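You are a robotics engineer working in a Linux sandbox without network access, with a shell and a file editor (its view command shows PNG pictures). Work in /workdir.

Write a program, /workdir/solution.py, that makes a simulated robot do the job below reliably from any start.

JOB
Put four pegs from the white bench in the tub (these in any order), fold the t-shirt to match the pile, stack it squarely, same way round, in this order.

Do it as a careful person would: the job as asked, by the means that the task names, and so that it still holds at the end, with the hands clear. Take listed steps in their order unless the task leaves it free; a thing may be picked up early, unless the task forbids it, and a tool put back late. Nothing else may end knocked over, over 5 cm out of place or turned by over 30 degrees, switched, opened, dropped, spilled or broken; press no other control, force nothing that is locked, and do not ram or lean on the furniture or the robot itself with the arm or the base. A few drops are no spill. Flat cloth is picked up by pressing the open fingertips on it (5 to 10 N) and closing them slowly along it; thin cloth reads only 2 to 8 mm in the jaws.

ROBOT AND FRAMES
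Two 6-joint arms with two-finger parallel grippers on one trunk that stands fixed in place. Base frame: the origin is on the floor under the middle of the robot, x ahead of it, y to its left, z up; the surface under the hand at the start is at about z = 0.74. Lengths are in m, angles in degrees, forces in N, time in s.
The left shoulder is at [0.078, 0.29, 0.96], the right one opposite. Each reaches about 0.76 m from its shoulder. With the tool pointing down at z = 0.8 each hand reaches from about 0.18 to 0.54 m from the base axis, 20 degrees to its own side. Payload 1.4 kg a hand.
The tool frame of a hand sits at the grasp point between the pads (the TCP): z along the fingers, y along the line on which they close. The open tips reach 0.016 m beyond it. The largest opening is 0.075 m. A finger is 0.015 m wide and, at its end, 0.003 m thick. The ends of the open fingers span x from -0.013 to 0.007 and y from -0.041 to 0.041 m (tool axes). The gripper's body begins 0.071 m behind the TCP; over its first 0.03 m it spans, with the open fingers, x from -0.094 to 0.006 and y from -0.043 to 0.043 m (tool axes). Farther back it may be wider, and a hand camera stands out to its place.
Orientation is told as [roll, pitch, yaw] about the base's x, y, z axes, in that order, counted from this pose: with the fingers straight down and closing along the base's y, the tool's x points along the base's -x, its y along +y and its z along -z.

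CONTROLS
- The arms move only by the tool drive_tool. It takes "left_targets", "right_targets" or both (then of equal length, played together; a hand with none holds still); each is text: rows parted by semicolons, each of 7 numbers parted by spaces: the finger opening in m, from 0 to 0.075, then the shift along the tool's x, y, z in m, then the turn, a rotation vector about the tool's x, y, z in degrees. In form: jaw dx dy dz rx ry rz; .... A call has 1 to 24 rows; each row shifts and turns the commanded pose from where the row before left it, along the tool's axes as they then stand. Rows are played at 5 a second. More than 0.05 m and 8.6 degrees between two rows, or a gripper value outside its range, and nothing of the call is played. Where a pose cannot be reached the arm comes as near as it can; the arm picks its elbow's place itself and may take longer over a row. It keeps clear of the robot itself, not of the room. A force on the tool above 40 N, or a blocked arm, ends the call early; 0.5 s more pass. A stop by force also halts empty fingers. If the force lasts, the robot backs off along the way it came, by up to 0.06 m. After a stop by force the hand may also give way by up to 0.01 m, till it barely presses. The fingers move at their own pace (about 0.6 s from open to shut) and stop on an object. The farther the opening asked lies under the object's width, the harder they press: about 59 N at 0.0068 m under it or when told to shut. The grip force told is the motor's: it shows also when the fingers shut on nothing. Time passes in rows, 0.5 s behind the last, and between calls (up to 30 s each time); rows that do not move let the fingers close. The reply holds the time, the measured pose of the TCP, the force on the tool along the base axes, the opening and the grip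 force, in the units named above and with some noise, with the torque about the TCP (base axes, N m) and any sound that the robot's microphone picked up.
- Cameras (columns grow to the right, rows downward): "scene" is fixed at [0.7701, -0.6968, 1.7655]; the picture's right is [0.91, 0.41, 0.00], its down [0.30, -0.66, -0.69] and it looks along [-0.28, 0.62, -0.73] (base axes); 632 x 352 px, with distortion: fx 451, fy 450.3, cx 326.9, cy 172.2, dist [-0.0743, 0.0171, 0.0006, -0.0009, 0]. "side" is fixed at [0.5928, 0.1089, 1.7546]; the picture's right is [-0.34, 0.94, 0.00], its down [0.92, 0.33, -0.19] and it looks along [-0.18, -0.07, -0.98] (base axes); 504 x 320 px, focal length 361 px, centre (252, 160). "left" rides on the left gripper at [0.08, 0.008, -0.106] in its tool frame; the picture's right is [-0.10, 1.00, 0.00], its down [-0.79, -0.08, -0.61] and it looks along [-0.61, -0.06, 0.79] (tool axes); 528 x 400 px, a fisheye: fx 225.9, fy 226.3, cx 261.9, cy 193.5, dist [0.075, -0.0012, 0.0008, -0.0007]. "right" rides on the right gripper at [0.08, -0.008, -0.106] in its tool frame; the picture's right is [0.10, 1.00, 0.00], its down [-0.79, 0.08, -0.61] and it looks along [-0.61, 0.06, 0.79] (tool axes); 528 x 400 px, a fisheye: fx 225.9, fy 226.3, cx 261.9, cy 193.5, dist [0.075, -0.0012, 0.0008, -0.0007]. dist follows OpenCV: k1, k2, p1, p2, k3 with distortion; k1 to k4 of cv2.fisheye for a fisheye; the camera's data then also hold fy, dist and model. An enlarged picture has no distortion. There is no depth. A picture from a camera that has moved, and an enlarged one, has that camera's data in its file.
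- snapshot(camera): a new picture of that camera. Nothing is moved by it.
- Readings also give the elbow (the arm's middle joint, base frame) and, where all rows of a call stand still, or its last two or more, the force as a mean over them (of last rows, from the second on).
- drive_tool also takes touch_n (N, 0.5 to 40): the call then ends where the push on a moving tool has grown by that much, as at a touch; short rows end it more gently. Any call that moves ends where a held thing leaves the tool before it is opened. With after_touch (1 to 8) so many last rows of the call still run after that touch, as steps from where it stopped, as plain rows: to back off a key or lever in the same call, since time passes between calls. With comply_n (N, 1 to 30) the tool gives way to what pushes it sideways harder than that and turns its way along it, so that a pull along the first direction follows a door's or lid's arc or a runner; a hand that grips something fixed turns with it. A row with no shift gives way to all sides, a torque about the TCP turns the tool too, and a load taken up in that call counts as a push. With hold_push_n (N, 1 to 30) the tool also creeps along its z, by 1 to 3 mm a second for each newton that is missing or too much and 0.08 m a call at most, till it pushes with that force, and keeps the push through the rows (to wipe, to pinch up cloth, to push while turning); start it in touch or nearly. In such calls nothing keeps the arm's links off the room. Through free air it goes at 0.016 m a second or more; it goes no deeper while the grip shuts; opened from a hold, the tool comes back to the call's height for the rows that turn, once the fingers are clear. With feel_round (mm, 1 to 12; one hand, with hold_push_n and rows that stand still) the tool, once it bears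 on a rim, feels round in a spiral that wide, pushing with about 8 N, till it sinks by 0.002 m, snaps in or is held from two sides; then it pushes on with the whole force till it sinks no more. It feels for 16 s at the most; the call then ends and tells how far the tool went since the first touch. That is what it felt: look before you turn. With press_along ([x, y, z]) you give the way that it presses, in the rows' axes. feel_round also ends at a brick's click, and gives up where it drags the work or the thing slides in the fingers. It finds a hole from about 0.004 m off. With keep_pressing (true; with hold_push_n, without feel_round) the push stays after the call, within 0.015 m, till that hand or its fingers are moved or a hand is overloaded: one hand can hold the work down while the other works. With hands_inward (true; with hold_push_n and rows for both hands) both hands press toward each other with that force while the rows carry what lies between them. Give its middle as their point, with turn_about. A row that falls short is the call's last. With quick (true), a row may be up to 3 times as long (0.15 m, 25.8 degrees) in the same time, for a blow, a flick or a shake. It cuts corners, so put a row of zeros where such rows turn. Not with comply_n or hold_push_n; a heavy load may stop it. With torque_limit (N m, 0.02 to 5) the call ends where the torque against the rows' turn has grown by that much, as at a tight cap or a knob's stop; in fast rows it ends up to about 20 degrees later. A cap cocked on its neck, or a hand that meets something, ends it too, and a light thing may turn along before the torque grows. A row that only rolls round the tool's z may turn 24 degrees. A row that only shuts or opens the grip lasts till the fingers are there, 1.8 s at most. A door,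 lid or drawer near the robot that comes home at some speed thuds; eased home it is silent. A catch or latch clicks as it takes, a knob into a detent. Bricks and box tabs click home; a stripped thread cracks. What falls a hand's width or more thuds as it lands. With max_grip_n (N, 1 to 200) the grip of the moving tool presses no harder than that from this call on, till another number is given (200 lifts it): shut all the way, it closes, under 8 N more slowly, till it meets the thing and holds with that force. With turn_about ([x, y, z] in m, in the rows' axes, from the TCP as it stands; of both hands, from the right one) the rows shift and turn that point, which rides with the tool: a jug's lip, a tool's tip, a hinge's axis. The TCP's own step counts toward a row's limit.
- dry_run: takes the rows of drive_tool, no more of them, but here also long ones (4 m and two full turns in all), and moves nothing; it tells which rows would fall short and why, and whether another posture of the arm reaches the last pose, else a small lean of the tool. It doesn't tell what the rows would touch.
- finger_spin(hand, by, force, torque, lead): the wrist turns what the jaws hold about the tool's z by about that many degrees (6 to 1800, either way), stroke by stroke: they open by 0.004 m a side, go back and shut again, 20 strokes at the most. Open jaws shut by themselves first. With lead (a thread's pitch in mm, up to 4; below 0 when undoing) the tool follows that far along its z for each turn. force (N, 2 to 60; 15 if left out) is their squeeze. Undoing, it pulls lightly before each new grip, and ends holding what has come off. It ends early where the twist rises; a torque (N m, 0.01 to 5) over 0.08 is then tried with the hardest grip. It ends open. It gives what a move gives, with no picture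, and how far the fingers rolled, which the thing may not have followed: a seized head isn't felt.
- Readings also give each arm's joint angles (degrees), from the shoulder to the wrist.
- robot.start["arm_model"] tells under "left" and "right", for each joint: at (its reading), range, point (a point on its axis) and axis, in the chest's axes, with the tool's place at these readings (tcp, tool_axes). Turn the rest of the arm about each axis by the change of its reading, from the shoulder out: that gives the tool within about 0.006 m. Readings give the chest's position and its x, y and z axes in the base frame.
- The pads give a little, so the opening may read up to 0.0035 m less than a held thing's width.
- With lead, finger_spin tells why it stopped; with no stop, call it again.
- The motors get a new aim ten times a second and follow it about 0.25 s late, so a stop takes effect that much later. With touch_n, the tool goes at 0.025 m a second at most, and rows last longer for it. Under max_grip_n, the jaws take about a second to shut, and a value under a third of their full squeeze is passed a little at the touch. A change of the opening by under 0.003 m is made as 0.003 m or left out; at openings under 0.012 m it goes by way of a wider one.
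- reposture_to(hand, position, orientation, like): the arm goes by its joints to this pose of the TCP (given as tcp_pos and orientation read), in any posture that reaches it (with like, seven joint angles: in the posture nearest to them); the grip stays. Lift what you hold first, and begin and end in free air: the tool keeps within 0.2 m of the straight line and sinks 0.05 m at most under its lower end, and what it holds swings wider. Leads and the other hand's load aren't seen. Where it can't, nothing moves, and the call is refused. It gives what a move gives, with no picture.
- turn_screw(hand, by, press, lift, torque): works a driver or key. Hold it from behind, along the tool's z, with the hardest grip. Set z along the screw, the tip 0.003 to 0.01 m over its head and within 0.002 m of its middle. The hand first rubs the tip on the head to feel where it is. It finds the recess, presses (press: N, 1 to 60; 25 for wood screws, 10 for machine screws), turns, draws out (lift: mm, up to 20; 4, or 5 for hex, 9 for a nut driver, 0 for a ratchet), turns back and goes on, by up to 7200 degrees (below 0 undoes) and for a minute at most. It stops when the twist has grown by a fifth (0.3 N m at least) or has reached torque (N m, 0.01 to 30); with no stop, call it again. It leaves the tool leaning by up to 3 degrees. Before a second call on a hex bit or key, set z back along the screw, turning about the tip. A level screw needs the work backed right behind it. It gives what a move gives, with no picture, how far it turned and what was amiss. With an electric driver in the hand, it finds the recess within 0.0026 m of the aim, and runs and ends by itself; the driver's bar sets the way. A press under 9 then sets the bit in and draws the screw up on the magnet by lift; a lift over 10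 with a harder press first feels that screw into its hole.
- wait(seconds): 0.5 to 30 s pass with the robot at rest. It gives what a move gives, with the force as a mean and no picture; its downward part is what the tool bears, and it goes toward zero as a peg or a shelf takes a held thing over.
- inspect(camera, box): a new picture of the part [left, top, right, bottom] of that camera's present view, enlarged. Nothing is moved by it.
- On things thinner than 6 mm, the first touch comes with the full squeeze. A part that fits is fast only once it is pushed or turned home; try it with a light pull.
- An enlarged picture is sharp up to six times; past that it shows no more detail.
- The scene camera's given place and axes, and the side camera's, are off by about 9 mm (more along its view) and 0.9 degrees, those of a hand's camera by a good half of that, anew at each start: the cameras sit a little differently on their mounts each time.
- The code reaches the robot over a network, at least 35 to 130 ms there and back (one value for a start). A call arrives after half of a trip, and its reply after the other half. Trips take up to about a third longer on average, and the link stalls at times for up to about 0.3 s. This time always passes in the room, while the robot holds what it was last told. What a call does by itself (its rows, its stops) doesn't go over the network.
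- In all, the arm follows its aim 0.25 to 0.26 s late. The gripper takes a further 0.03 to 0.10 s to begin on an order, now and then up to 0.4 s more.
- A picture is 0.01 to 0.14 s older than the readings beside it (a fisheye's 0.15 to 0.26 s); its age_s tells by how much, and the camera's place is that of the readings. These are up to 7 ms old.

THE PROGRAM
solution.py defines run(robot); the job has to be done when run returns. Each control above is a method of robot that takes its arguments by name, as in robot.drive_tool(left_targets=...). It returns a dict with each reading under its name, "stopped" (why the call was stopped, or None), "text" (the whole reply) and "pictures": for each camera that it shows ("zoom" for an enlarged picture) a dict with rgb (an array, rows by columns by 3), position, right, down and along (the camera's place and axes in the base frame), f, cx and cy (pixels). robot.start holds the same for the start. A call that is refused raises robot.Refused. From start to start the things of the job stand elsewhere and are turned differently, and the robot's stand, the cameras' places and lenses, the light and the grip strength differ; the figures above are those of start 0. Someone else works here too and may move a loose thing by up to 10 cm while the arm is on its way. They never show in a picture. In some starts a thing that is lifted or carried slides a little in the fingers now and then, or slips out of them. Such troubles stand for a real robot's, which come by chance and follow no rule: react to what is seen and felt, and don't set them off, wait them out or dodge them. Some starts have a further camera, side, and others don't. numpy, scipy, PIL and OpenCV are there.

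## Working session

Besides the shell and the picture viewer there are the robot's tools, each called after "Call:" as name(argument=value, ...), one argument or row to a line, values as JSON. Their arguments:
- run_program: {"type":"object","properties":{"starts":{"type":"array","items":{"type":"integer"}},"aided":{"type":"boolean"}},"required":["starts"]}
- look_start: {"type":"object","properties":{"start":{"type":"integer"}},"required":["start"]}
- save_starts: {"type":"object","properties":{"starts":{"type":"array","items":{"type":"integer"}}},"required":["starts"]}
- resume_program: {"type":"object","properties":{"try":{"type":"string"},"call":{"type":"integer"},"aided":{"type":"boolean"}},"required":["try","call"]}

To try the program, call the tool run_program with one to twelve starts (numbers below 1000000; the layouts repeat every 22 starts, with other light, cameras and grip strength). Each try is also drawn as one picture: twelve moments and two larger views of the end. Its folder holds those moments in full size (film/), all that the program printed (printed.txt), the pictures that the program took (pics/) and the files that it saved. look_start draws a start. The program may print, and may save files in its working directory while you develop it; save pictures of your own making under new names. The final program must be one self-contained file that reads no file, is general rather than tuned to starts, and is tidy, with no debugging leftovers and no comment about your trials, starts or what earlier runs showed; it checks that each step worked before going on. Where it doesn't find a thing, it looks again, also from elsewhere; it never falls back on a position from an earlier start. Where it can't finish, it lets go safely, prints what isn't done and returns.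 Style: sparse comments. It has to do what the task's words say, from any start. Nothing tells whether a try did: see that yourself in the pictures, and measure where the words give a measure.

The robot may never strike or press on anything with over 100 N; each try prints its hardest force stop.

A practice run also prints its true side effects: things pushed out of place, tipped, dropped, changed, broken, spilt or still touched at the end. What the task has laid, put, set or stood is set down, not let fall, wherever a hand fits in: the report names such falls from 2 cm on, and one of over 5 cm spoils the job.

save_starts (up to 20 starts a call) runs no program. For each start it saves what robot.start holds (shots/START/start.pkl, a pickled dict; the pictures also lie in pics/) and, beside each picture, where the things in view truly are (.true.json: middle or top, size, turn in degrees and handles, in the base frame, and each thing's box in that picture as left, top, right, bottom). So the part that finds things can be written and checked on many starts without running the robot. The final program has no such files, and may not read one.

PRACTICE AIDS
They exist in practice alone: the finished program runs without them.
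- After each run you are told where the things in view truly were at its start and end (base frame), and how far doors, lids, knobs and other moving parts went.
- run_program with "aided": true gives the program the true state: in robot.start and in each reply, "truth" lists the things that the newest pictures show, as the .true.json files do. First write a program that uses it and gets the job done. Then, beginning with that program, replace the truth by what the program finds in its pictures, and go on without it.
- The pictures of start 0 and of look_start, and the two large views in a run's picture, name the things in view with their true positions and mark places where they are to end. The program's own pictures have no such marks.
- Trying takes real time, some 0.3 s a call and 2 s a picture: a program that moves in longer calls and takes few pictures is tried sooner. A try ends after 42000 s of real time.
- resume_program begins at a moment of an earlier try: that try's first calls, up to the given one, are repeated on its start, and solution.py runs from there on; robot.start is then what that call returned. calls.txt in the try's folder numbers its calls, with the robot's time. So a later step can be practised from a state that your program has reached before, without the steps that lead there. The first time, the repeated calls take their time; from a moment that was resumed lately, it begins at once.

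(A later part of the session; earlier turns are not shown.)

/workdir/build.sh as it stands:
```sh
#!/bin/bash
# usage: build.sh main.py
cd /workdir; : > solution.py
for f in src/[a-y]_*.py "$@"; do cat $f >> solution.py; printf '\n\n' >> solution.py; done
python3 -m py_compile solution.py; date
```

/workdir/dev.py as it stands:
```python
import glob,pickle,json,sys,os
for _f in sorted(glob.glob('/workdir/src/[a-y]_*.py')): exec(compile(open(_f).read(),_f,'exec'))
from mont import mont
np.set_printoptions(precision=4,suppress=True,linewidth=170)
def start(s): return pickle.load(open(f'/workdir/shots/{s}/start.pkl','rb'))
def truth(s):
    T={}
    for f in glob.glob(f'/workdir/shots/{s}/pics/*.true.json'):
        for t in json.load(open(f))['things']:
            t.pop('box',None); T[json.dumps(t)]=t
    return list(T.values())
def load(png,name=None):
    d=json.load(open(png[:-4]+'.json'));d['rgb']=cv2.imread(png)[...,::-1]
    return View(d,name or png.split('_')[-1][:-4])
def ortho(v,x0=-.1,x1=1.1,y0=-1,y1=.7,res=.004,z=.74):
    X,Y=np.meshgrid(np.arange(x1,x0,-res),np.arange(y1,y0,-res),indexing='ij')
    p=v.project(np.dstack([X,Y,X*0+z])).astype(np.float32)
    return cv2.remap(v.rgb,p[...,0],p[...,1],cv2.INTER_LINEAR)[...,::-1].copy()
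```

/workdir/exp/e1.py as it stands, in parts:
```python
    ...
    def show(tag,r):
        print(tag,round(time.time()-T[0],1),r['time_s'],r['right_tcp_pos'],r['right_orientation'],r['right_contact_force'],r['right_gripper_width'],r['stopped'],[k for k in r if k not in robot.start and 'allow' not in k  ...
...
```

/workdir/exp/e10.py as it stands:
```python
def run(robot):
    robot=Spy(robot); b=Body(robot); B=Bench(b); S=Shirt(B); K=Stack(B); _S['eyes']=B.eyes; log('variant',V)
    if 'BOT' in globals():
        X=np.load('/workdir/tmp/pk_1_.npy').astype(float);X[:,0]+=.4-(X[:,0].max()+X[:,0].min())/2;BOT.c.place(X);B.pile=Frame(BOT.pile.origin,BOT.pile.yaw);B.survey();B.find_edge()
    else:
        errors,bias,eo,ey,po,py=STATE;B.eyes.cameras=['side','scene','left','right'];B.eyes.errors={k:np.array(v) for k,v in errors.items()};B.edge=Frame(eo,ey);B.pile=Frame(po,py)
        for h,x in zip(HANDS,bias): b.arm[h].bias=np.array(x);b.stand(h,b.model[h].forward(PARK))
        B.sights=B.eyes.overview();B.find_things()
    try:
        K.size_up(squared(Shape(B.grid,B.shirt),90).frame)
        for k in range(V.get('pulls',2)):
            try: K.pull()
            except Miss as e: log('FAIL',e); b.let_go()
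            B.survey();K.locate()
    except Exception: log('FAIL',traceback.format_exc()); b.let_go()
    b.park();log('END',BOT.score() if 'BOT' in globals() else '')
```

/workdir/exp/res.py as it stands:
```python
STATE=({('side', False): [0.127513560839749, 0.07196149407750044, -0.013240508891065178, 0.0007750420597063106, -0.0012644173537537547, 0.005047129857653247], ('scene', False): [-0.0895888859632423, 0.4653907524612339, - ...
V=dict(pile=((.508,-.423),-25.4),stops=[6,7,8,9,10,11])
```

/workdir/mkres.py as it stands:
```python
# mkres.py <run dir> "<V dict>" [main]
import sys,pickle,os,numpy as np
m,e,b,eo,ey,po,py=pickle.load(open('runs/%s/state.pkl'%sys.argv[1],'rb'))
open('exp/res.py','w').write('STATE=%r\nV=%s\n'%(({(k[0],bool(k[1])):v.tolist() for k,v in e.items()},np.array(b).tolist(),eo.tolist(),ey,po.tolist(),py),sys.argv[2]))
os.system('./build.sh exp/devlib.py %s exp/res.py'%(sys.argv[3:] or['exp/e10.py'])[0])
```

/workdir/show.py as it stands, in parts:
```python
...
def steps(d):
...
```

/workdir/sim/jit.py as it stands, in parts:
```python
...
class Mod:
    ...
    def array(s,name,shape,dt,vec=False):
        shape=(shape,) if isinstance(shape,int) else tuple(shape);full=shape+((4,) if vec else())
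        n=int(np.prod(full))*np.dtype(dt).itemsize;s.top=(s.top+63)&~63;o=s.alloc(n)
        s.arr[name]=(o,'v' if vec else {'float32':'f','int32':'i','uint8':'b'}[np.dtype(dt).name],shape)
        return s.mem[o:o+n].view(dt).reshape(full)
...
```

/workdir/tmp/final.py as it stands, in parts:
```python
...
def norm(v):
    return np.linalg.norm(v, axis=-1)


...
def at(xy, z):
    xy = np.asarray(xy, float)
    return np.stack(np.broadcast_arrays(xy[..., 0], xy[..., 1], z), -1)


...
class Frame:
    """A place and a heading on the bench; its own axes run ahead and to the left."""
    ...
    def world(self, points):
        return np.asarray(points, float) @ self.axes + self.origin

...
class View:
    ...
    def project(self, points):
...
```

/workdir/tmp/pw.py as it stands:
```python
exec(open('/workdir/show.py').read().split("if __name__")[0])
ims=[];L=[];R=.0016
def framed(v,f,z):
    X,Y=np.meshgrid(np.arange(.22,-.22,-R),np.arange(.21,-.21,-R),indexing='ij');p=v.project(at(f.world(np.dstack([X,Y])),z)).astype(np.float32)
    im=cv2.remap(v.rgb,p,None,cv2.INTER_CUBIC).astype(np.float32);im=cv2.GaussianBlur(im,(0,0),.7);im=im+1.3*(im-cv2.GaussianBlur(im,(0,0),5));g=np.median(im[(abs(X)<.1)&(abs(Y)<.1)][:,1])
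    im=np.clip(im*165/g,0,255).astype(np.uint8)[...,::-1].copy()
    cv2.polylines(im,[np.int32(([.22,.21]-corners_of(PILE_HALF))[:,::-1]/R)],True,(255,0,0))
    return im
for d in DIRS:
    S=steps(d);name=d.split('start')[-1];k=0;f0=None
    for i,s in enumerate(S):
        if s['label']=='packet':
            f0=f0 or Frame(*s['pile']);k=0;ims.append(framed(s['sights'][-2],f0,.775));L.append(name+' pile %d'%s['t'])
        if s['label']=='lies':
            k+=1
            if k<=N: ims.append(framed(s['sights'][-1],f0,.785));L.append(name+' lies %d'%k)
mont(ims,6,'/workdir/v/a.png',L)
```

Call:
resume_program(
  try="029_start298",
  call=201,
)

```text
start 298: the program ran to its end; ended at 361 s after 47 calls; force stops 0; side effects: none; picture: runs/030_start298/film.png
truly, at the start (base frame, m): peg middle [0.451, 0.417, 0.748], turned 14.0 degrees; peg tub top [0.674, 0.404, 0.744], turned -63.0 degrees; peg middle [0.368, -0.01, 0.748], turned -106.0 degrees; peg middle [0.518, 0.046, 0.748], turned 26.0 degrees; peg middle [0.46, 0.266, 0.748], turned 150.0 degrees; teal t-shirt middle [0.558, -0.203, 0.77], its own corners (two of the hem, then the upper outer ends) [[0.486, -0.237, 0.742], [0.568, -0.232, 0.745], [0.604, -0.276, 0.741], [0.458, -0.17, 0.741]], the middle of its top edge [0.65, -0.158, 0.749], 18% lying open
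truly, at the end (base frame, m): peg middle [0.476, 0.363, 0.752], turned -3.0 degrees; peg tub top [0.479, 0.376, 0.744], turned 0.0 degrees; peg middle [0.473, 0.391, 0.752], turned 0.0 degrees; peg middle [0.477, 0.362, 0.768], turned -177.0 degrees; peg middle [0.471, 0.389, 0.768], turned 1.0 degrees; teal t-shirt middle [0.522, -0.434, 0.792], its own corners (two of the hem, then the upper outer ends) [[0.625, -0.443, 0.79], [0.595, -0.522, 0.79], [0.51, -0.414, 0.786], [0.551, -0.475, 0.798]], the middle of its top edge [0.606, -0.51, 0.79], 27% lying open; folded teal t-shirt middle [0.49, -0.449, 0.771], turned -131.0 degrees; folded teal t-shirt middle [0.505, -0.434, 0.75], turned -120.0 degrees
```

```bash
cd /workdir; cut -c1-230 runs/030_start298/log.txt; cat > tmp/tv.py <<'E'
exec(open('/workdir/show.py').read().split("if __name__")[0])
A=steps(D);cols=[];P=Frame(*[s for s in A if s['label']=='packet'][0]['pile'])
def crop(v,c,r=.24,n=300):
    p=v.project(np.array(c));k=int(r*v.focal[0]/norm(v.pos-c));im=np.pad(v.rgb,((400,400),(400,400),(0,0)));p=np.clip(p,-100,700).astype(int)+400;k=min(k,200)
    return cv2.resize(im[p[1]-k:p[1]+k,p[0]-k:p[0]+k,::-1],(n,n),interpolation=cv2.INTER_CUBIC)
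for s in A:
    if 'pile' in s: continue
    S={v.name:v for v in s['sights']};c=at(P.world([.04,.08]),.78)
    cols.append(np.vstack([crop(S[k],c) for k in('scene','side','left')]+[cv2.resize(S['right'].rgb[:,:,::-1],(300,227))]))
cv2.imwrite('/workdir/v/a.png',np.hstack(cols))
E
(echo "D='runs/030_start298'"; cat tmp/tv.py) | python3 -
```

```text
[0 0s 1999] variant {'pile': ((0.508, -0.423), -25.4), 'stops': [6, 7, 8, 9, 10, 11]}
[4 0s 2003] seen [['tub', array([0.482, 0.377]), -180], ['pile', array([ 0.506, -0.423]), -25]] 0.864
[6 329s 2007] pile [ 0.506 -0.423] -25.4 [ 0.518 -0.433] -26.4 [0.116 0.102]
[8 334s 2013] packet [0.429 0.145] 95.0 [0.12  0.111] 0.0047 0.9649 [[array([-0.033, -0.003]), -1.6408]]
[8 334s 2013] flaws [0.123 0.111] [0.16  0.354 0.293 0.439 0.114] 0.0412
[8 334s 2013] tows [0.7, 0.8, 0.9, 0.6]
[8 334s 2013] tow 1.2513 [0.758 0.758 0.758 0.758 0.758 0.758 0.76  0.796 0.809 0.809 0.809 0.809 0.809 0.809]
[9 339s 2055] pinched [[0.53, 0.0666, 0.7511]] [0.0032] [8.9]
[10 342s 2110] at 6 [0.052 0.223] [-0.003  0.002 -0.002] [ 0.3 -0.6 -0.6]
[15 344s 2141] at 7 [0.079 0.173] [-0.006  0.002 -0.01 ] [ 1.3  0.8 -0.9]
[20 345s 2170] at 8 [0.1   0.117] [-0.005  0.003 -0.01 ] [ 1.2  0.3 -1.2]
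[25 347s 2202] at 9 [0.109 0.065] [ 0.001  0.009 -0.005] [-0.6  0.4 -0.4]
[30 348s 2233] at 10 [0.1   0.007] [ 0.004  0.006 -0.002] [-1.1  1.1 -0.9]
[35 350s 2264] at 11 [ 0.068 -0.038] [ 0.006  0.006 -0.005] [1.  0.8 0.5]
[45 356s 2350] seen [['tub', array([0.482, 0.377]), -180], ['pile', array([ 0.518, -0.433]), -26]] 0.864
[47 361s 2356] lies 1 [ 0.003 -0.001] -11.804 -12.1241 off 0.0275 [-0.144 -0.14 ] [0.135 0.13 ] pile moved [ 0.004 -0.007] -0.4114 rough 0.0419
[47 361s 2356] END
```

View /workdir/v/a.png

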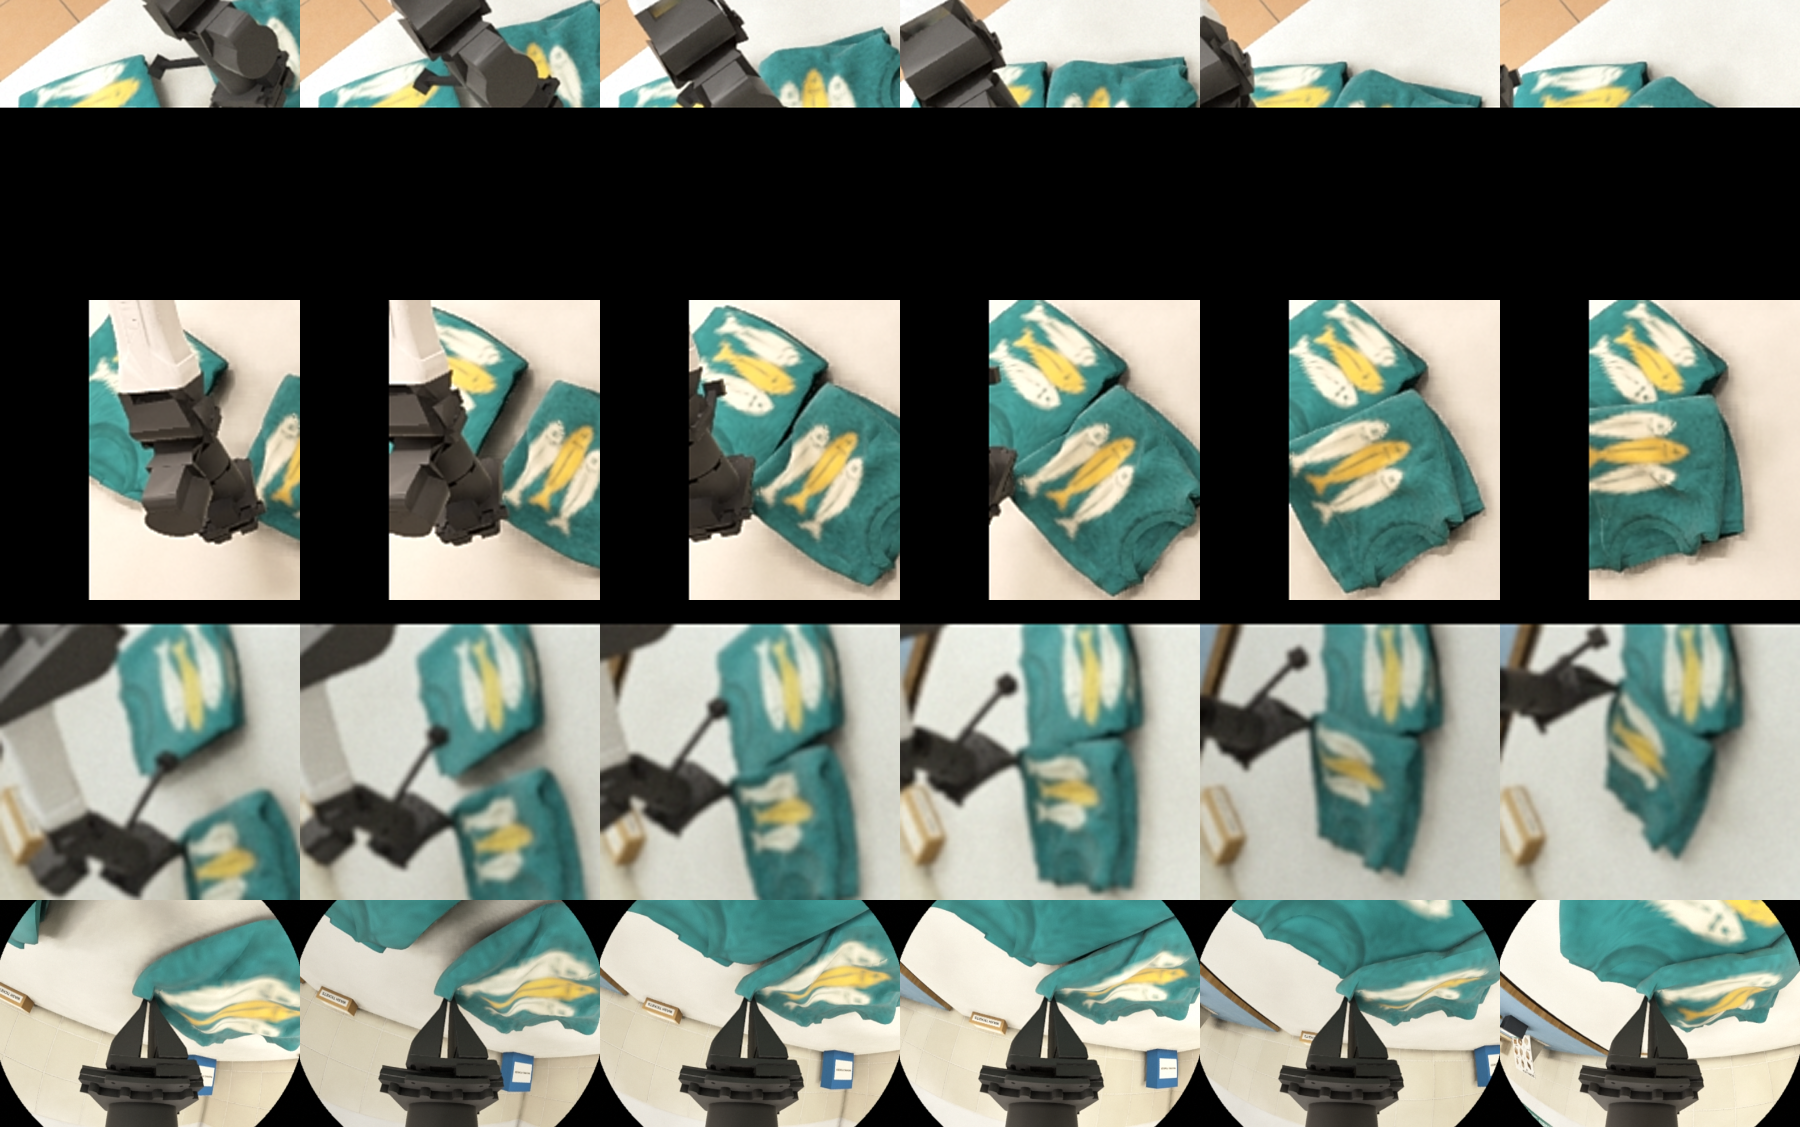

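```bash
cd /workdir; python3 mkres.py 029_start298 "dict(pile=((.508,-.423),-25.4),h=.065,ramp=[.06,.16])" exp/e11.py
```

```text
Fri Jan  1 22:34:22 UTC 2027
```

Call:
resume_program(
  try="029_start298",
  call=201,
)

```text
start 298: the program ran to its end; ended at 354 s after 18 calls; force stops 0; side effects: none; picture: runs/031_start298/film.png
truly, at the start (base frame, m): peg middle [0.451, 0.417, 0.748], turned 14.0 degrees; peg tub top [0.674, 0.404, 0.744], turned -63.0 degrees; peg middle [0.368, -0.01, 0.748], turned -106.0 degrees; peg middle [0.518, 0.046, 0.748], turned 26.0 degrees; peg middle [0.46, 0.266, 0.748], turned 150.0 degrees; teal t-shirt middle [0.558, -0.203, 0.77], its own corners (two of the hem, then the upper outer ends) [[0.486, -0.237, 0.742], [0.568, -0.232, 0.745], [0.604, -0.276, 0.741], [0.458, -0.17, 0.741]], the middle of its top edge [0.65, -0.158, 0.749], 18% lying open
truly, at the end (base frame, m): peg middle [0.476, 0.363, 0.752], turned -3.0 degrees; peg tub top [0.479, 0.376, 0.744], turned 0.0 degrees; peg middle [0.473, 0.391, 0.752], turned 0.0 degrees; peg middle [0.477, 0.362, 0.768], turned -177.0 degrees; peg middle [0.471, 0.389, 0.768], turned 1.0 degrees; teal t-shirt middle [0.518, -0.424, 0.794], its own corners (two of the hem, then the upper outer ends) [[0.619, -0.432, 0.789], [0.59, -0.512, 0.797], [0.504, -0.404, 0.786], [0.546, -0.465, 0.798]], the middle of its top edge [0.607, -0.496, 0.794], 27% lying open; folded teal t-shirt middle [0.511, -0.437, 0.771], turned -119.0 degrees; folded teal t-shirt middle [0.508, -0.431, 0.75], turned -118.0 degrees
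```

```bash
cd /workdir; cut -c1-230 runs/031_start298/log.txt; (echo "DIRS=['runs/030_start298','runs/031_start298'];N=1"; sed 's/R=.0016/R=.001/;s/mont(ims,6/mont(ims,4/' tmp/pw.py) | python3 -
```

```text
[0 0s 1] variant {'pile': ((0.508, -0.423), -25.4), 'h': 0.065, 'ramp': [0.06, 0.16]}
[4 0s 4] seen [['tub', array([0.482, 0.377]), -180], ['pile', array([ 0.506, -0.423]), -25]] 0.8624
[6 329s 8] pile [ 0.506 -0.423] -25.4 [ 0.518 -0.433] -26.4 [0.116 0.102]
[8 334s 15] packet [0.429 0.145] 95.0 [0.12  0.111] 0.0039 0.9661 [[array([-0.033, -0.003]), -1.5547]]
[8 334s 15] flaws [0.122 0.111] [0.13  0.35  0.244 0.424 0.113] 0.0411
[8 334s 15] tows [0.7, 0.8, 0.9, 0.6]
[8 334s 15] tow 1.2759 [0.758 0.758 0.758 0.758 0.758 0.758 0.798 0.841 0.846 0.846 0.846 0.84  0.826 0.811]
[9 339s 63] pinched [[0.5301, 0.0653, 0.751]] [0.004] [8.0]
[16 349s 223] seen [['tub', array([0.482, 0.377]), -180], ['pile', array([ 0.518, -0.433]), -26]] 0.8624
[18 354s 228] lies 1 [0.003 0.005] -6.6928 -6.8332 off 0.0197 [-0.123 -0.114] [0.128 0.133] pile moved [ 0.004 -0.002] -0.2493 rough 0.0383
[18 354s 228] END
```

View /workdir/v/a.png

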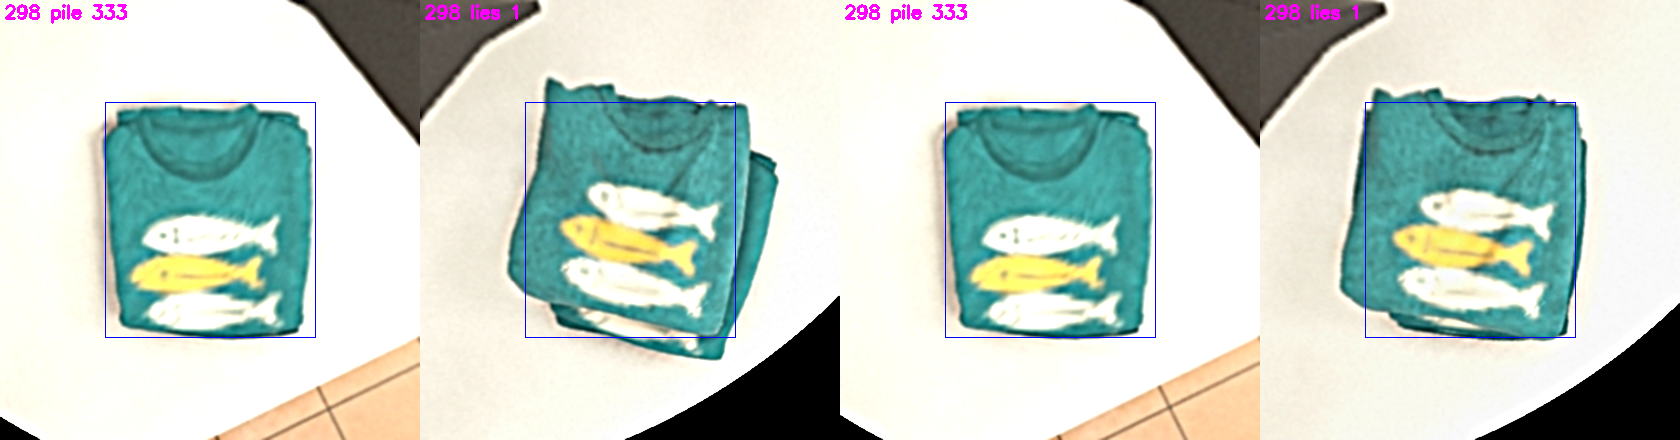

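```bash
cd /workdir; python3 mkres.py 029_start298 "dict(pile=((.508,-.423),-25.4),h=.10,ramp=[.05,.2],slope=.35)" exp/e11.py
```

```text
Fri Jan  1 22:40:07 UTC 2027
```

Call:
resume_program(
  try="029_start298",
  call=201,
)

```text
start 298: the program ran to its end; ended at 354 s after 18 calls; force stops 0; side effects: none; picture: runs/032_start298/film.png
truly, at the start (base frame, m): peg middle [0.451, 0.417, 0.748], turned 14.0 degrees; peg tub top [0.674, 0.404, 0.744], turned -63.0 degrees; peg middle [0.368, -0.01, 0.748], turned -106.0 degrees; peg middle [0.518, 0.046, 0.748], turned 26.0 degrees; peg middle [0.46, 0.266, 0.748], turned 150.0 degrees; teal t-shirt middle [0.558, -0.203, 0.77], its own corners (two of the hem, then the upper outer ends) [[0.486, -0.237, 0.742], [0.568, -0.232, 0.745], [0.604, -0.276, 0.741], [0.458, -0.17, 0.741]], the middle of its top edge [0.65, -0.158, 0.749], 18% lying open
truly, at the end (base frame, m): peg middle [0.476, 0.363, 0.752], turned -3.0 degrees; peg tub top [0.479, 0.376, 0.744], turned 0.0 degrees; peg middle [0.473, 0.391, 0.752], turned 0.0 degrees; peg middle [0.477, 0.362, 0.768], turned -177.0 degrees; peg middle [0.471, 0.389, 0.768], turned 1.0 degrees; teal t-shirt middle [0.513, -0.426, 0.794], its own corners (two of the hem, then the upper outer ends) [[0.613, -0.435, 0.788], [0.586, -0.516, 0.796], [0.499, -0.406, 0.786], [0.54, -0.467, 0.798]], the middle of its top edge [0.6, -0.5, 0.794], 28% lying open; folded teal t-shirt middle [0.513, -0.429, 0.771], turned -115.0 degrees; folded teal t-shirt middle [0.508, -0.43, 0.75], turned -118.0 degrees
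```

```bash
cd /workdir; python3 mkres.py 029_start298 "dict(pile=((.508,-.423),-25.4),h=.08,ramp=[.06,.18],slope=.3,sweep=.3)" exp/e11.py
```

```text
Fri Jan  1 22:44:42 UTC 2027
```

Call:
resume_program(
  try="029_start298",
  call=201,
)

```text
start 298: the program ran to its end; ended at 358 s after 18 calls; force stops 0; side effects: none; picture: runs/033_start298/film.png
truly, at the start (base frame, m): peg middle [0.451, 0.417, 0.748], turned 14.0 degrees; peg tub top [0.674, 0.404, 0.744], turned -63.0 degrees; peg middle [0.368, -0.01, 0.748], turned -106.0 degrees; peg middle [0.518, 0.046, 0.748], turned 26.0 degrees; peg middle [0.46, 0.266, 0.748], turned 150.0 degrees; teal t-shirt middle [0.558, -0.203, 0.77], its own corners (two of the hem, then the upper outer ends) [[0.486, -0.237, 0.742], [0.568, -0.232, 0.745], [0.604, -0.276, 0.741], [0.458, -0.17, 0.741]], the middle of its top edge [0.65, -0.158, 0.749], 18% lying open
truly, at the end (base frame, m): peg middle [0.476, 0.363, 0.752], turned -3.0 degrees; peg tub top [0.479, 0.376, 0.744], turned 0.0 degrees; peg middle [0.473, 0.391, 0.752], turned 0.0 degrees; peg middle [0.477, 0.362, 0.768], turned -177.0 degrees; peg middle [0.471, 0.389, 0.768], turned 1.0 degrees; teal t-shirt middle [0.507, -0.423, 0.794], its own corners (two of the hem, then the upper outer ends) [[0.609, -0.421, 0.789], [0.586, -0.505, 0.797], [0.494, -0.404, 0.786], [0.54, -0.461, 0.797]], the middle of its top edge [0.601, -0.489, 0.795], 28% lying open; folded teal t-shirt middle [0.513, -0.429, 0.771], turned -115.0 degrees; folded teal t-shirt middle [0.508, -0.43, 0.75], turned -118.0 degrees
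```

```bash
cd /workdir; grep -h "variant\|tow \|pinched\|lies\|FAIL" runs/03[23]_start298/log.txt | cut -c1-230; (echo "DIRS=['runs/031_start298','runs/032_start298','runs/033_start298'];N=1"; sed 's/R=.0016/R=.001/;s/mont(ims,6/ims=ims[1::2];L=L[1::2];mont(ims,4/' tmp/pw.py) | python3 -
```

```text
[0 0s 0] variant {'pile': ((0.508, -0.423), -25.4), 'h': 0.1, 'ramp': [0.05, 0.2], 'slope': 0.35}
[8 334s 13] tow 1.3032 [0.758 0.758 0.758 0.758 0.759 0.793 0.832 0.875 0.881 0.881 0.874 0.854 0.832 0.812]
[9 339s 59] pinched [[0.5267, 0.0627, 0.751]] [0.004] [7.5]
[18 354s 218] lies 1 [0.004 0.001] -8.3894 -10.0064 off 0.0209 [-0.123 -0.116] [0.129 0.131] pile moved [0. 0.] 0.0 rough 0.0381
[0 0s 0] variant {'pile': ((0.508, -0.423), -25.4), 'h': 0.08, 'ramp': [0.06, 0.18], 'slope': 0.3, 'sweep': 0.3}
[8 334s 14] tow 1.0111 [0.758 0.758 0.758 0.758 0.76  0.799 0.84  0.861 0.861 0.861 0.861 0.845 0.828 0.811]
[9 339s 64] pinched [[0.5271, 0.0624, 0.7509]] [0.0045] [7.7]
[18 358s 312] lies 1 [-0.  0.] -4.3434 -5.5967 off 0.0097 [-0.123 -0.111] [0.123 0.122] pile moved [0. 0.] 0.0 rough 0.0383
```

View /workdir/v/a.png

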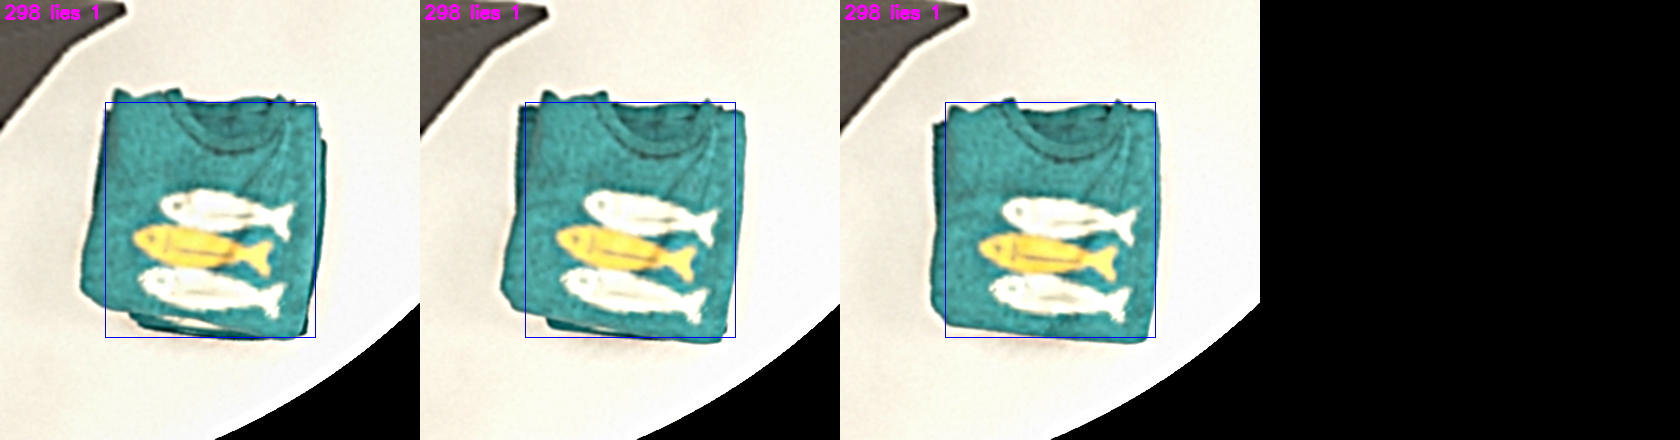

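```bash
cd /workdir; python3 mkres.py 029_start298 "dict(pile=((.508,-.423),-25.4),h=.09,ramp=[.06,.19],slope=.33,sweep=.05)" exp/e11.py; for r in 307 318 304 313 308; do echo $r; grep -n "Stack.work\|\] packet\|\] pile\|lies\|flaws" runs/029_start$r/log.txt | cut -c1-220 | head -8; done
```

```text
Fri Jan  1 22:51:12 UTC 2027
307
113:[201 308s 3955] STEP Stack.work packet
114:[203 313s 3961] pile [ 0.467 -0.419] 19.2243 [ 0.475 -0.425] 18.2243 [0.116 0.102]
115:[205 316s 3966] packet [0.4   0.141] 91.0 [0.123 0.109] 0.0035 0.9639 [[array([-0.034,  0.005]), -3.7001]]
116:[205 316s 3966] flaws [0.123 0.109] [0.239 0.21  0.22  0.451 0.174] 0.0365
121:[212 330s 4441] STEP Stack.work packet
122:[214 333s 4446] lies 1 [-0.017  0.006] 6.798 6.6895 off 0.0302 [-0.148 -0.114] [0.119 0.129] pile moved [-0.002 -0.001] 0.068 rough 0.0435
228:[369 621s 8164] STEP Stack.work packet
229:[371 626s 8169] pile [ 0.468 -0.417] 19.4922 [ 0.475 -0.426] 18.4922 [0.116 0.102]
318
116:[203 312s 4446] STEP Stack.work packet
117:[205 316s 4452] pile [ 0.483 -0.546] 30.1079 [ 0.481 -0.55 ] 31.1079 [0.116 0.102]
118:[207 320s 4458] packet [0.411 0.052] 89.0 [0.118 0.107] 0.0034 0.9821 [[array([-0.05 ,  0.003]), -3.1331]]
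119:[207 320s 4458] flaws [0.118 0.107] [0.255 0.047 0.212 0.224 0.108] 0.0761
124:[214 334s 4863] STEP Stack.work packet
125:[216 338s 4868] lies 1 [-0.013  0.007] 6.7308 6.533 off 0.0258 [-0.137 -0.11 ] [0.12 0.13] pile moved [-0.003  0.003] 0.3569 rough 0.0513
304
130:[218 342s 3924] STEP Stack.work packet
131:[220 346s 3930] pile [ 0.387 -0.482] 13.6687 [ 0.39  -0.489] 11.6687 [0.114 0.102]
132:[222 350s 3935] packet [0.401 0.079] 95.0 [0.112 0.114] 0.0042 0.9746 [[array([-0.035,  0.009]), -2.0192]]
133:[222 350s 3935] flaws [0.118 0.114] [0.34  0.683 0.265 0.317 0.288] 0.082
138:[229 364s 4449] STEP Stack.work packet
139:[231 369s 4455] lies 1 [-0.005  0.005] 1.9203 0.3283 off 0.0095 [-0.121 -0.107] [0.127 0.129] pile moved [-0.  0.] 0.0334 rough 0.042
313
115:[202 328s 4451] STEP Stack.work packet
116:[204 332s 4457] pile [ 0.395 -0.603] 16.824 [ 0.414 -0.604] 19.824 [0.116 0.104]
117:[206 336s 4463] packet [0.398 0.075] 94.0 [0.119 0.107] 0.0043 0.9649 [[array([-0.052,  0.023]), -1.9307]]
118:[206 336s 4463] flaws [0.119 0.107] [0.176 0.046 0.269 0.439 0.78 ] 0.0618
123:[213 350s 4901] STEP Stack.work packet
124:[215 355s 4906] lies 1 [-0.009  0.003] 3.1678 2.6759 off 0.0146 [-0.128 -0.11 ] [0.127 0.121] pile moved [-0.001  0.002] 0.1705 rough 0.0499
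308
137:[257 384s 4659] STEP Stack.work packet
138:[259 389s 4664] pile [ 0.477 -0.611] -15.0297 [ 0.467 -0.59 ] -16.0297 [0.118 0.103]
139:[261 392s 4669] packet [0.415 0.071] 92.0 [0.116 0.113] 0.0049 0.9728 [[array([-0.051,  0.027]), -9.2914]]
140:[261 392s 4669] flaws [0.116 0.113] [0.546 0.584 0.305 0.34  0.887] 0.0646
145:[269 407s 5193] STEP Stack.work packet
146:[271 412s 5197] lies 1 [-0.01   0.002] 2.2448 -0.151 off 0.0144 [-0.125 -0.115] [0.131 0.133] pile moved [-0.002  0.003] 0.1511 rough 0.0448
363:[578 952s 10551] STEP Stack.work packet
364:[580 956s 10555] pile [ 0.464 -0.603] -14.2787 [ 0.466 -0.59 ] -15.2787 [0.118 0.103]
```

Call:
resume_program(
  try="029_start298",
  call=201,
)

```text
start 298: the program ran to its end; ended at 354 s after 18 calls; force stops 0; side effects: none; picture: runs/034_start298/film.png
truly, at the start (base frame, m): peg middle [0.451, 0.417, 0.748], turned 14.0 degrees; peg tub top [0.674, 0.404, 0.744], turned -63.0 degrees; peg middle [0.368, -0.01, 0.748], turned -106.0 degrees; peg middle [0.518, 0.046, 0.748], turned 26.0 degrees; peg middle [0.46, 0.266, 0.748], turned 150.0 degrees; teal t-shirt middle [0.558, -0.203, 0.77], its own corners (two of the hem, then the upper outer ends) [[0.486, -0.237, 0.742], [0.568, -0.232, 0.745], [0.604, -0.276, 0.741], [0.458, -0.17, 0.741]], the middle of its top edge [0.65, -0.158, 0.749], 18% lying open
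truly, at the end (base frame, m): peg middle [0.476, 0.363, 0.752], turned -3.0 degrees; peg tub top [0.479, 0.376, 0.744], turned 0.0 degrees; peg middle [0.473, 0.391, 0.752], turned 0.0 degrees; peg middle [0.477, 0.362, 0.768], turned -177.0 degrees; peg middle [0.471, 0.389, 0.768], turned 1.0 degrees; teal t-shirt middle [0.507, -0.419, 0.794], its own corners (two of the hem, then the upper outer ends) [[0.609, -0.409, 0.789], [0.593, -0.496, 0.797], [0.495, -0.402, 0.786], [0.545, -0.455, 0.799]], the middle of its top edge [0.604, -0.48, 0.796], 27% lying open; folded teal t-shirt middle [0.513, -0.429, 0.771], turned -115.0 degrees; folded teal t-shirt middle [0.508, -0.43, 0.75], turned -118.0 degrees
```

```bash
cd /workdir; grep -h "variant\|tow \|pinched\|lies\|FAIL" runs/034_start298/log.txt | cut -c1-230; (echo "DIRS=['runs/034_start298','runs/029_start307','runs/029_start318','runs/029_start308'];N=2"; sed 's/R=.0016/R=.0015/' tmp/pw.py) | python3 -
```

```text
[0 0s 0] variant {'pile': ((0.508, -0.423), -25.4), 'h': 0.09, 'ramp': [0.06, 0.19], 'slope': 0.33, 'sweep': 0.05}
[8 334s 14] tow 0.9883 [0.758 0.758 0.758 0.758 0.78  0.82  0.861 0.871 0.871 0.871 0.868 0.849 0.829 0.812]
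[9 339s 58] pinched [[0.5297, 0.0672, 0.7511]] [0.004] [8.0]
[18 354s 190] lies 1 [-0.003  0.003] -0.553 -2.4902 off 0.0043 [-0.122 -0.11 ] [0.121 0.124] pile moved [-0. -0.] 0.004 rough 0.0402
```

View /workdir/v/a.png

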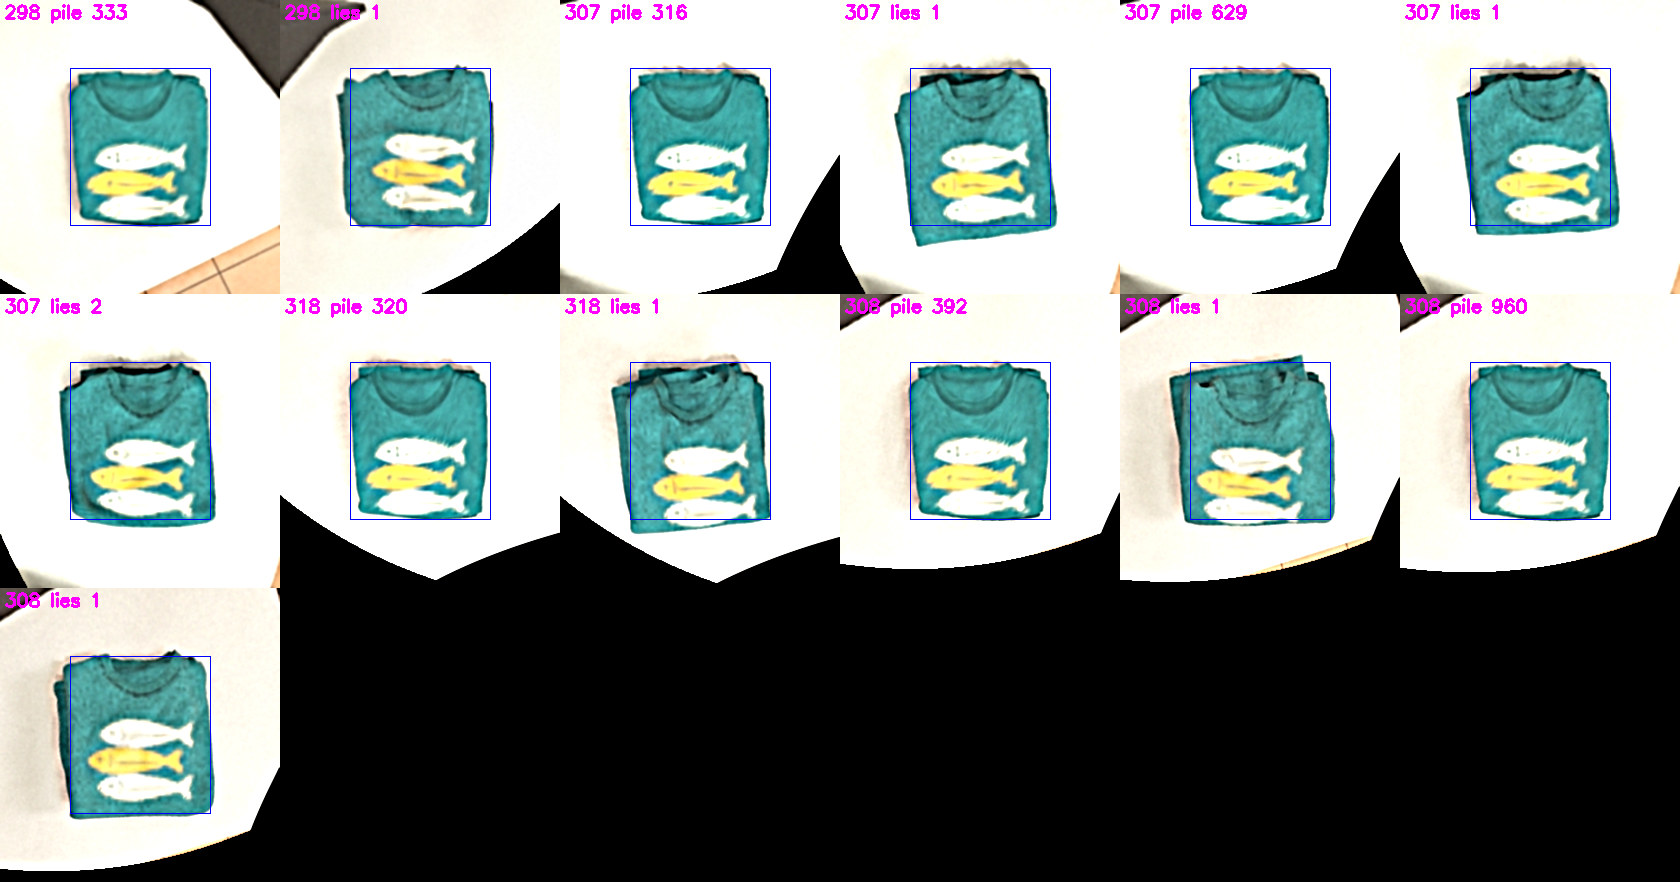

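```bash
cd /workdir; sed -n 200,206p runs/029_start318/calls.txt; python3 mkres.py 029_start318 "dict(pile=((.483,-.546),30.1),h=.085,ramp=[.06,.19],slope=.33,sweep=.2)" exp/e11.py
```

```text
200 312.1 s snapshot
201 312.2 s snapshot
202 312.3 s snapshot
203 312.4 s snapshot
204 316.5 s drive_tool
205 316.6 s snapshot
206 320.2 s drive_tool
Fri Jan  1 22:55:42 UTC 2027
```

Call:
resume_program(
  try="029_start318",
  call=203,
)

```text
start 318: the program ran to its end; ended at 339 s after 17 calls; force stops 0; side effects: none; picture: runs/035_start318/film.png
truly, at the start (base frame, m): peg middle [0.477, 0.222, 0.748], turned 11.0 degrees; peg tub top [0.41, 0.351, 0.744], turned -150.0 degrees; peg middle [0.573, 0.183, 0.748], turned -109.0 degrees; peg middle [0.485, 0.025, 0.748], turned -48.0 degrees; peg middle [0.683, 0.162, 0.748], turned 150.0 degrees; teal t-shirt middle [0.347, -0.211, 0.77], its own corners (two of the hem, then the upper outer ends) [[0.271, -0.238, 0.742], [0.353, -0.241, 0.745], [0.385, -0.289, 0.741], [0.251, -0.168, 0.741]], the middle of its top edge [0.442, -0.176, 0.749], 17% lying open; tub middle [0.41, 0.351, 0.765], turned -150.0 degrees
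truly, at the end (base frame, m): peg middle [0.492, 0.388, 0.752], turned -178.0 degrees; peg tub top [0.49, 0.379, 0.744], turned 179.0 degrees; peg middle [0.494, 0.361, 0.752], turned -2.0 degrees; peg middle [0.494, 0.408, 0.751], turned -5.0 degrees; peg middle [0.489, 0.364, 0.768], turned -3.0 degrees; teal t-shirt middle [0.466, -0.549, 0.793], its own corners (two of the hem, then the upper outer ends) [[0.521, -0.437, 0.788], [0.588, -0.524, 0.798], [0.473, -0.57, 0.786], [0.507, -0.547, 0.809]], the middle of its top edge [0.559, -0.497, 0.789], 28% lying open; folded teal t-shirt middle [0.488, -0.548, 0.771], turned -58.0 degrees; folded teal t-shirt middle [0.491, -0.556, 0.75], turned -61.0 degrees
```

```bash
cd /workdir; python3 mkres.py 029_start318 "dict(pile=((.483,-.546),30.1),h=.085,ramp=[.06,.19],slope=.33,sweep=.7)" exp/e11.py
```

```text
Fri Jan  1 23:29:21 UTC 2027
```

Call:
resume_program(
  try="029_start318",
  call=203,
)

```text
start 318: the program ran to its end; ended at 344 s after 17 calls; force stops 0; side effects: none; picture: runs/036_start318/film.png
truly, at the start (base frame, m): peg middle [0.477, 0.222, 0.748], turned 11.0 degrees; peg tub top [0.41, 0.351, 0.744], turned -150.0 degrees; peg middle [0.573, 0.183, 0.748], turned -109.0 degrees; peg middle [0.485, 0.025, 0.748], turned -48.0 degrees; peg middle [0.683, 0.162, 0.748], turned 150.0 degrees; teal t-shirt middle [0.347, -0.211, 0.77], its own corners (two of the hem, then the upper outer ends) [[0.271, -0.238, 0.742], [0.353, -0.241, 0.745], [0.385, -0.289, 0.741], [0.251, -0.168, 0.741]], the middle of its top edge [0.442, -0.176, 0.749], 17% lying open; tub middle [0.41, 0.351, 0.765], turned -150.0 degrees
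truly, at the end (base frame, m): peg middle [0.492, 0.388, 0.752], turned -178.0 degrees; peg tub top [0.49, 0.379, 0.744], turned 179.0 degrees; peg middle [0.494, 0.361, 0.752], turned -2.0 degrees; peg middle [0.494, 0.408, 0.751], turned -5.0 degrees; peg middle [0.489, 0.364, 0.768], turned -3.0 degrees; teal t-shirt middle [0.471, -0.55, 0.793], its own corners (two of the hem, then the upper outer ends) [[0.532, -0.442, 0.788], [0.595, -0.534, 0.798], [0.476, -0.571, 0.786], [0.512, -0.549, 0.808]], the middle of its top edge [0.566, -0.505, 0.789], 29% lying open; folded teal t-shirt middle [0.488, -0.549, 0.771], turned -58.0 degrees; folded teal t-shirt middle [0.491, -0.556, 0.75], turned -61.0 degrees
```

```bash
cd /workdir; grep -h "variant\|tow \|pinched\|lies\|FAIL" runs/03[56]_start318/log.txt | cut -c1-230; (echo "DIRS=['runs/034_start298','runs/029_start318','runs/035_start318','runs/036_start318'];N=1"; sed 's/R=.0016/R=.001/;s/mont(ims,6/ims=ims[1::2];L=L[1::2];mont(ims,4/' tmp/pw.py) | python3 -
```

```text
[0 0s 1772] variant {'pile': ((0.483, -0.546), 30.1), 'h': 0.085, 'ramp': [0.06, 0.19], 'slope': 0.33, 'sweep': 0.2}
[8 321s 1785] tow 0.2978 [0.758 0.758 0.758 0.758 0.767 0.806 0.845 0.866 0.866 0.866 0.854 0.838 0.823 0.809]
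[9 326s 1833] pinched [[0.4973, -0.0372, 0.7442]] [0.0042] [5.5]
[17 339s 1961] lies 1 [-0.011  0.007] 6.6643 5.904 off 0.0238 [-0.134 -0.111] [0.121 0.135] pile moved [-0.002  0.003] 0.2273 rough 0.0509
[0 0s 0] variant {'pile': ((0.483, -0.546), 30.1), 'h': 0.085, 'ramp': [0.06, 0.19], 'slope': 0.33, 'sweep': 0.7}
[8 321s 10] tow 0.3612 [0.758 0.758 0.758 0.758 0.758 0.793 0.83  0.866 0.866 0.866 0.856 0.84  0.824 0.809]
[9 325s 39] pinched [[0.4956, -0.0358, 0.7436]] [0.0045] [7.7]
[17 344s 199] lies 1 [-0.006  0.005] 2.9648 1.3343 off 0.0117 [-0.128 -0.108] [0.123 0.127] pile moved [-0.003  0.003] 0.4078 rough 0.052
```

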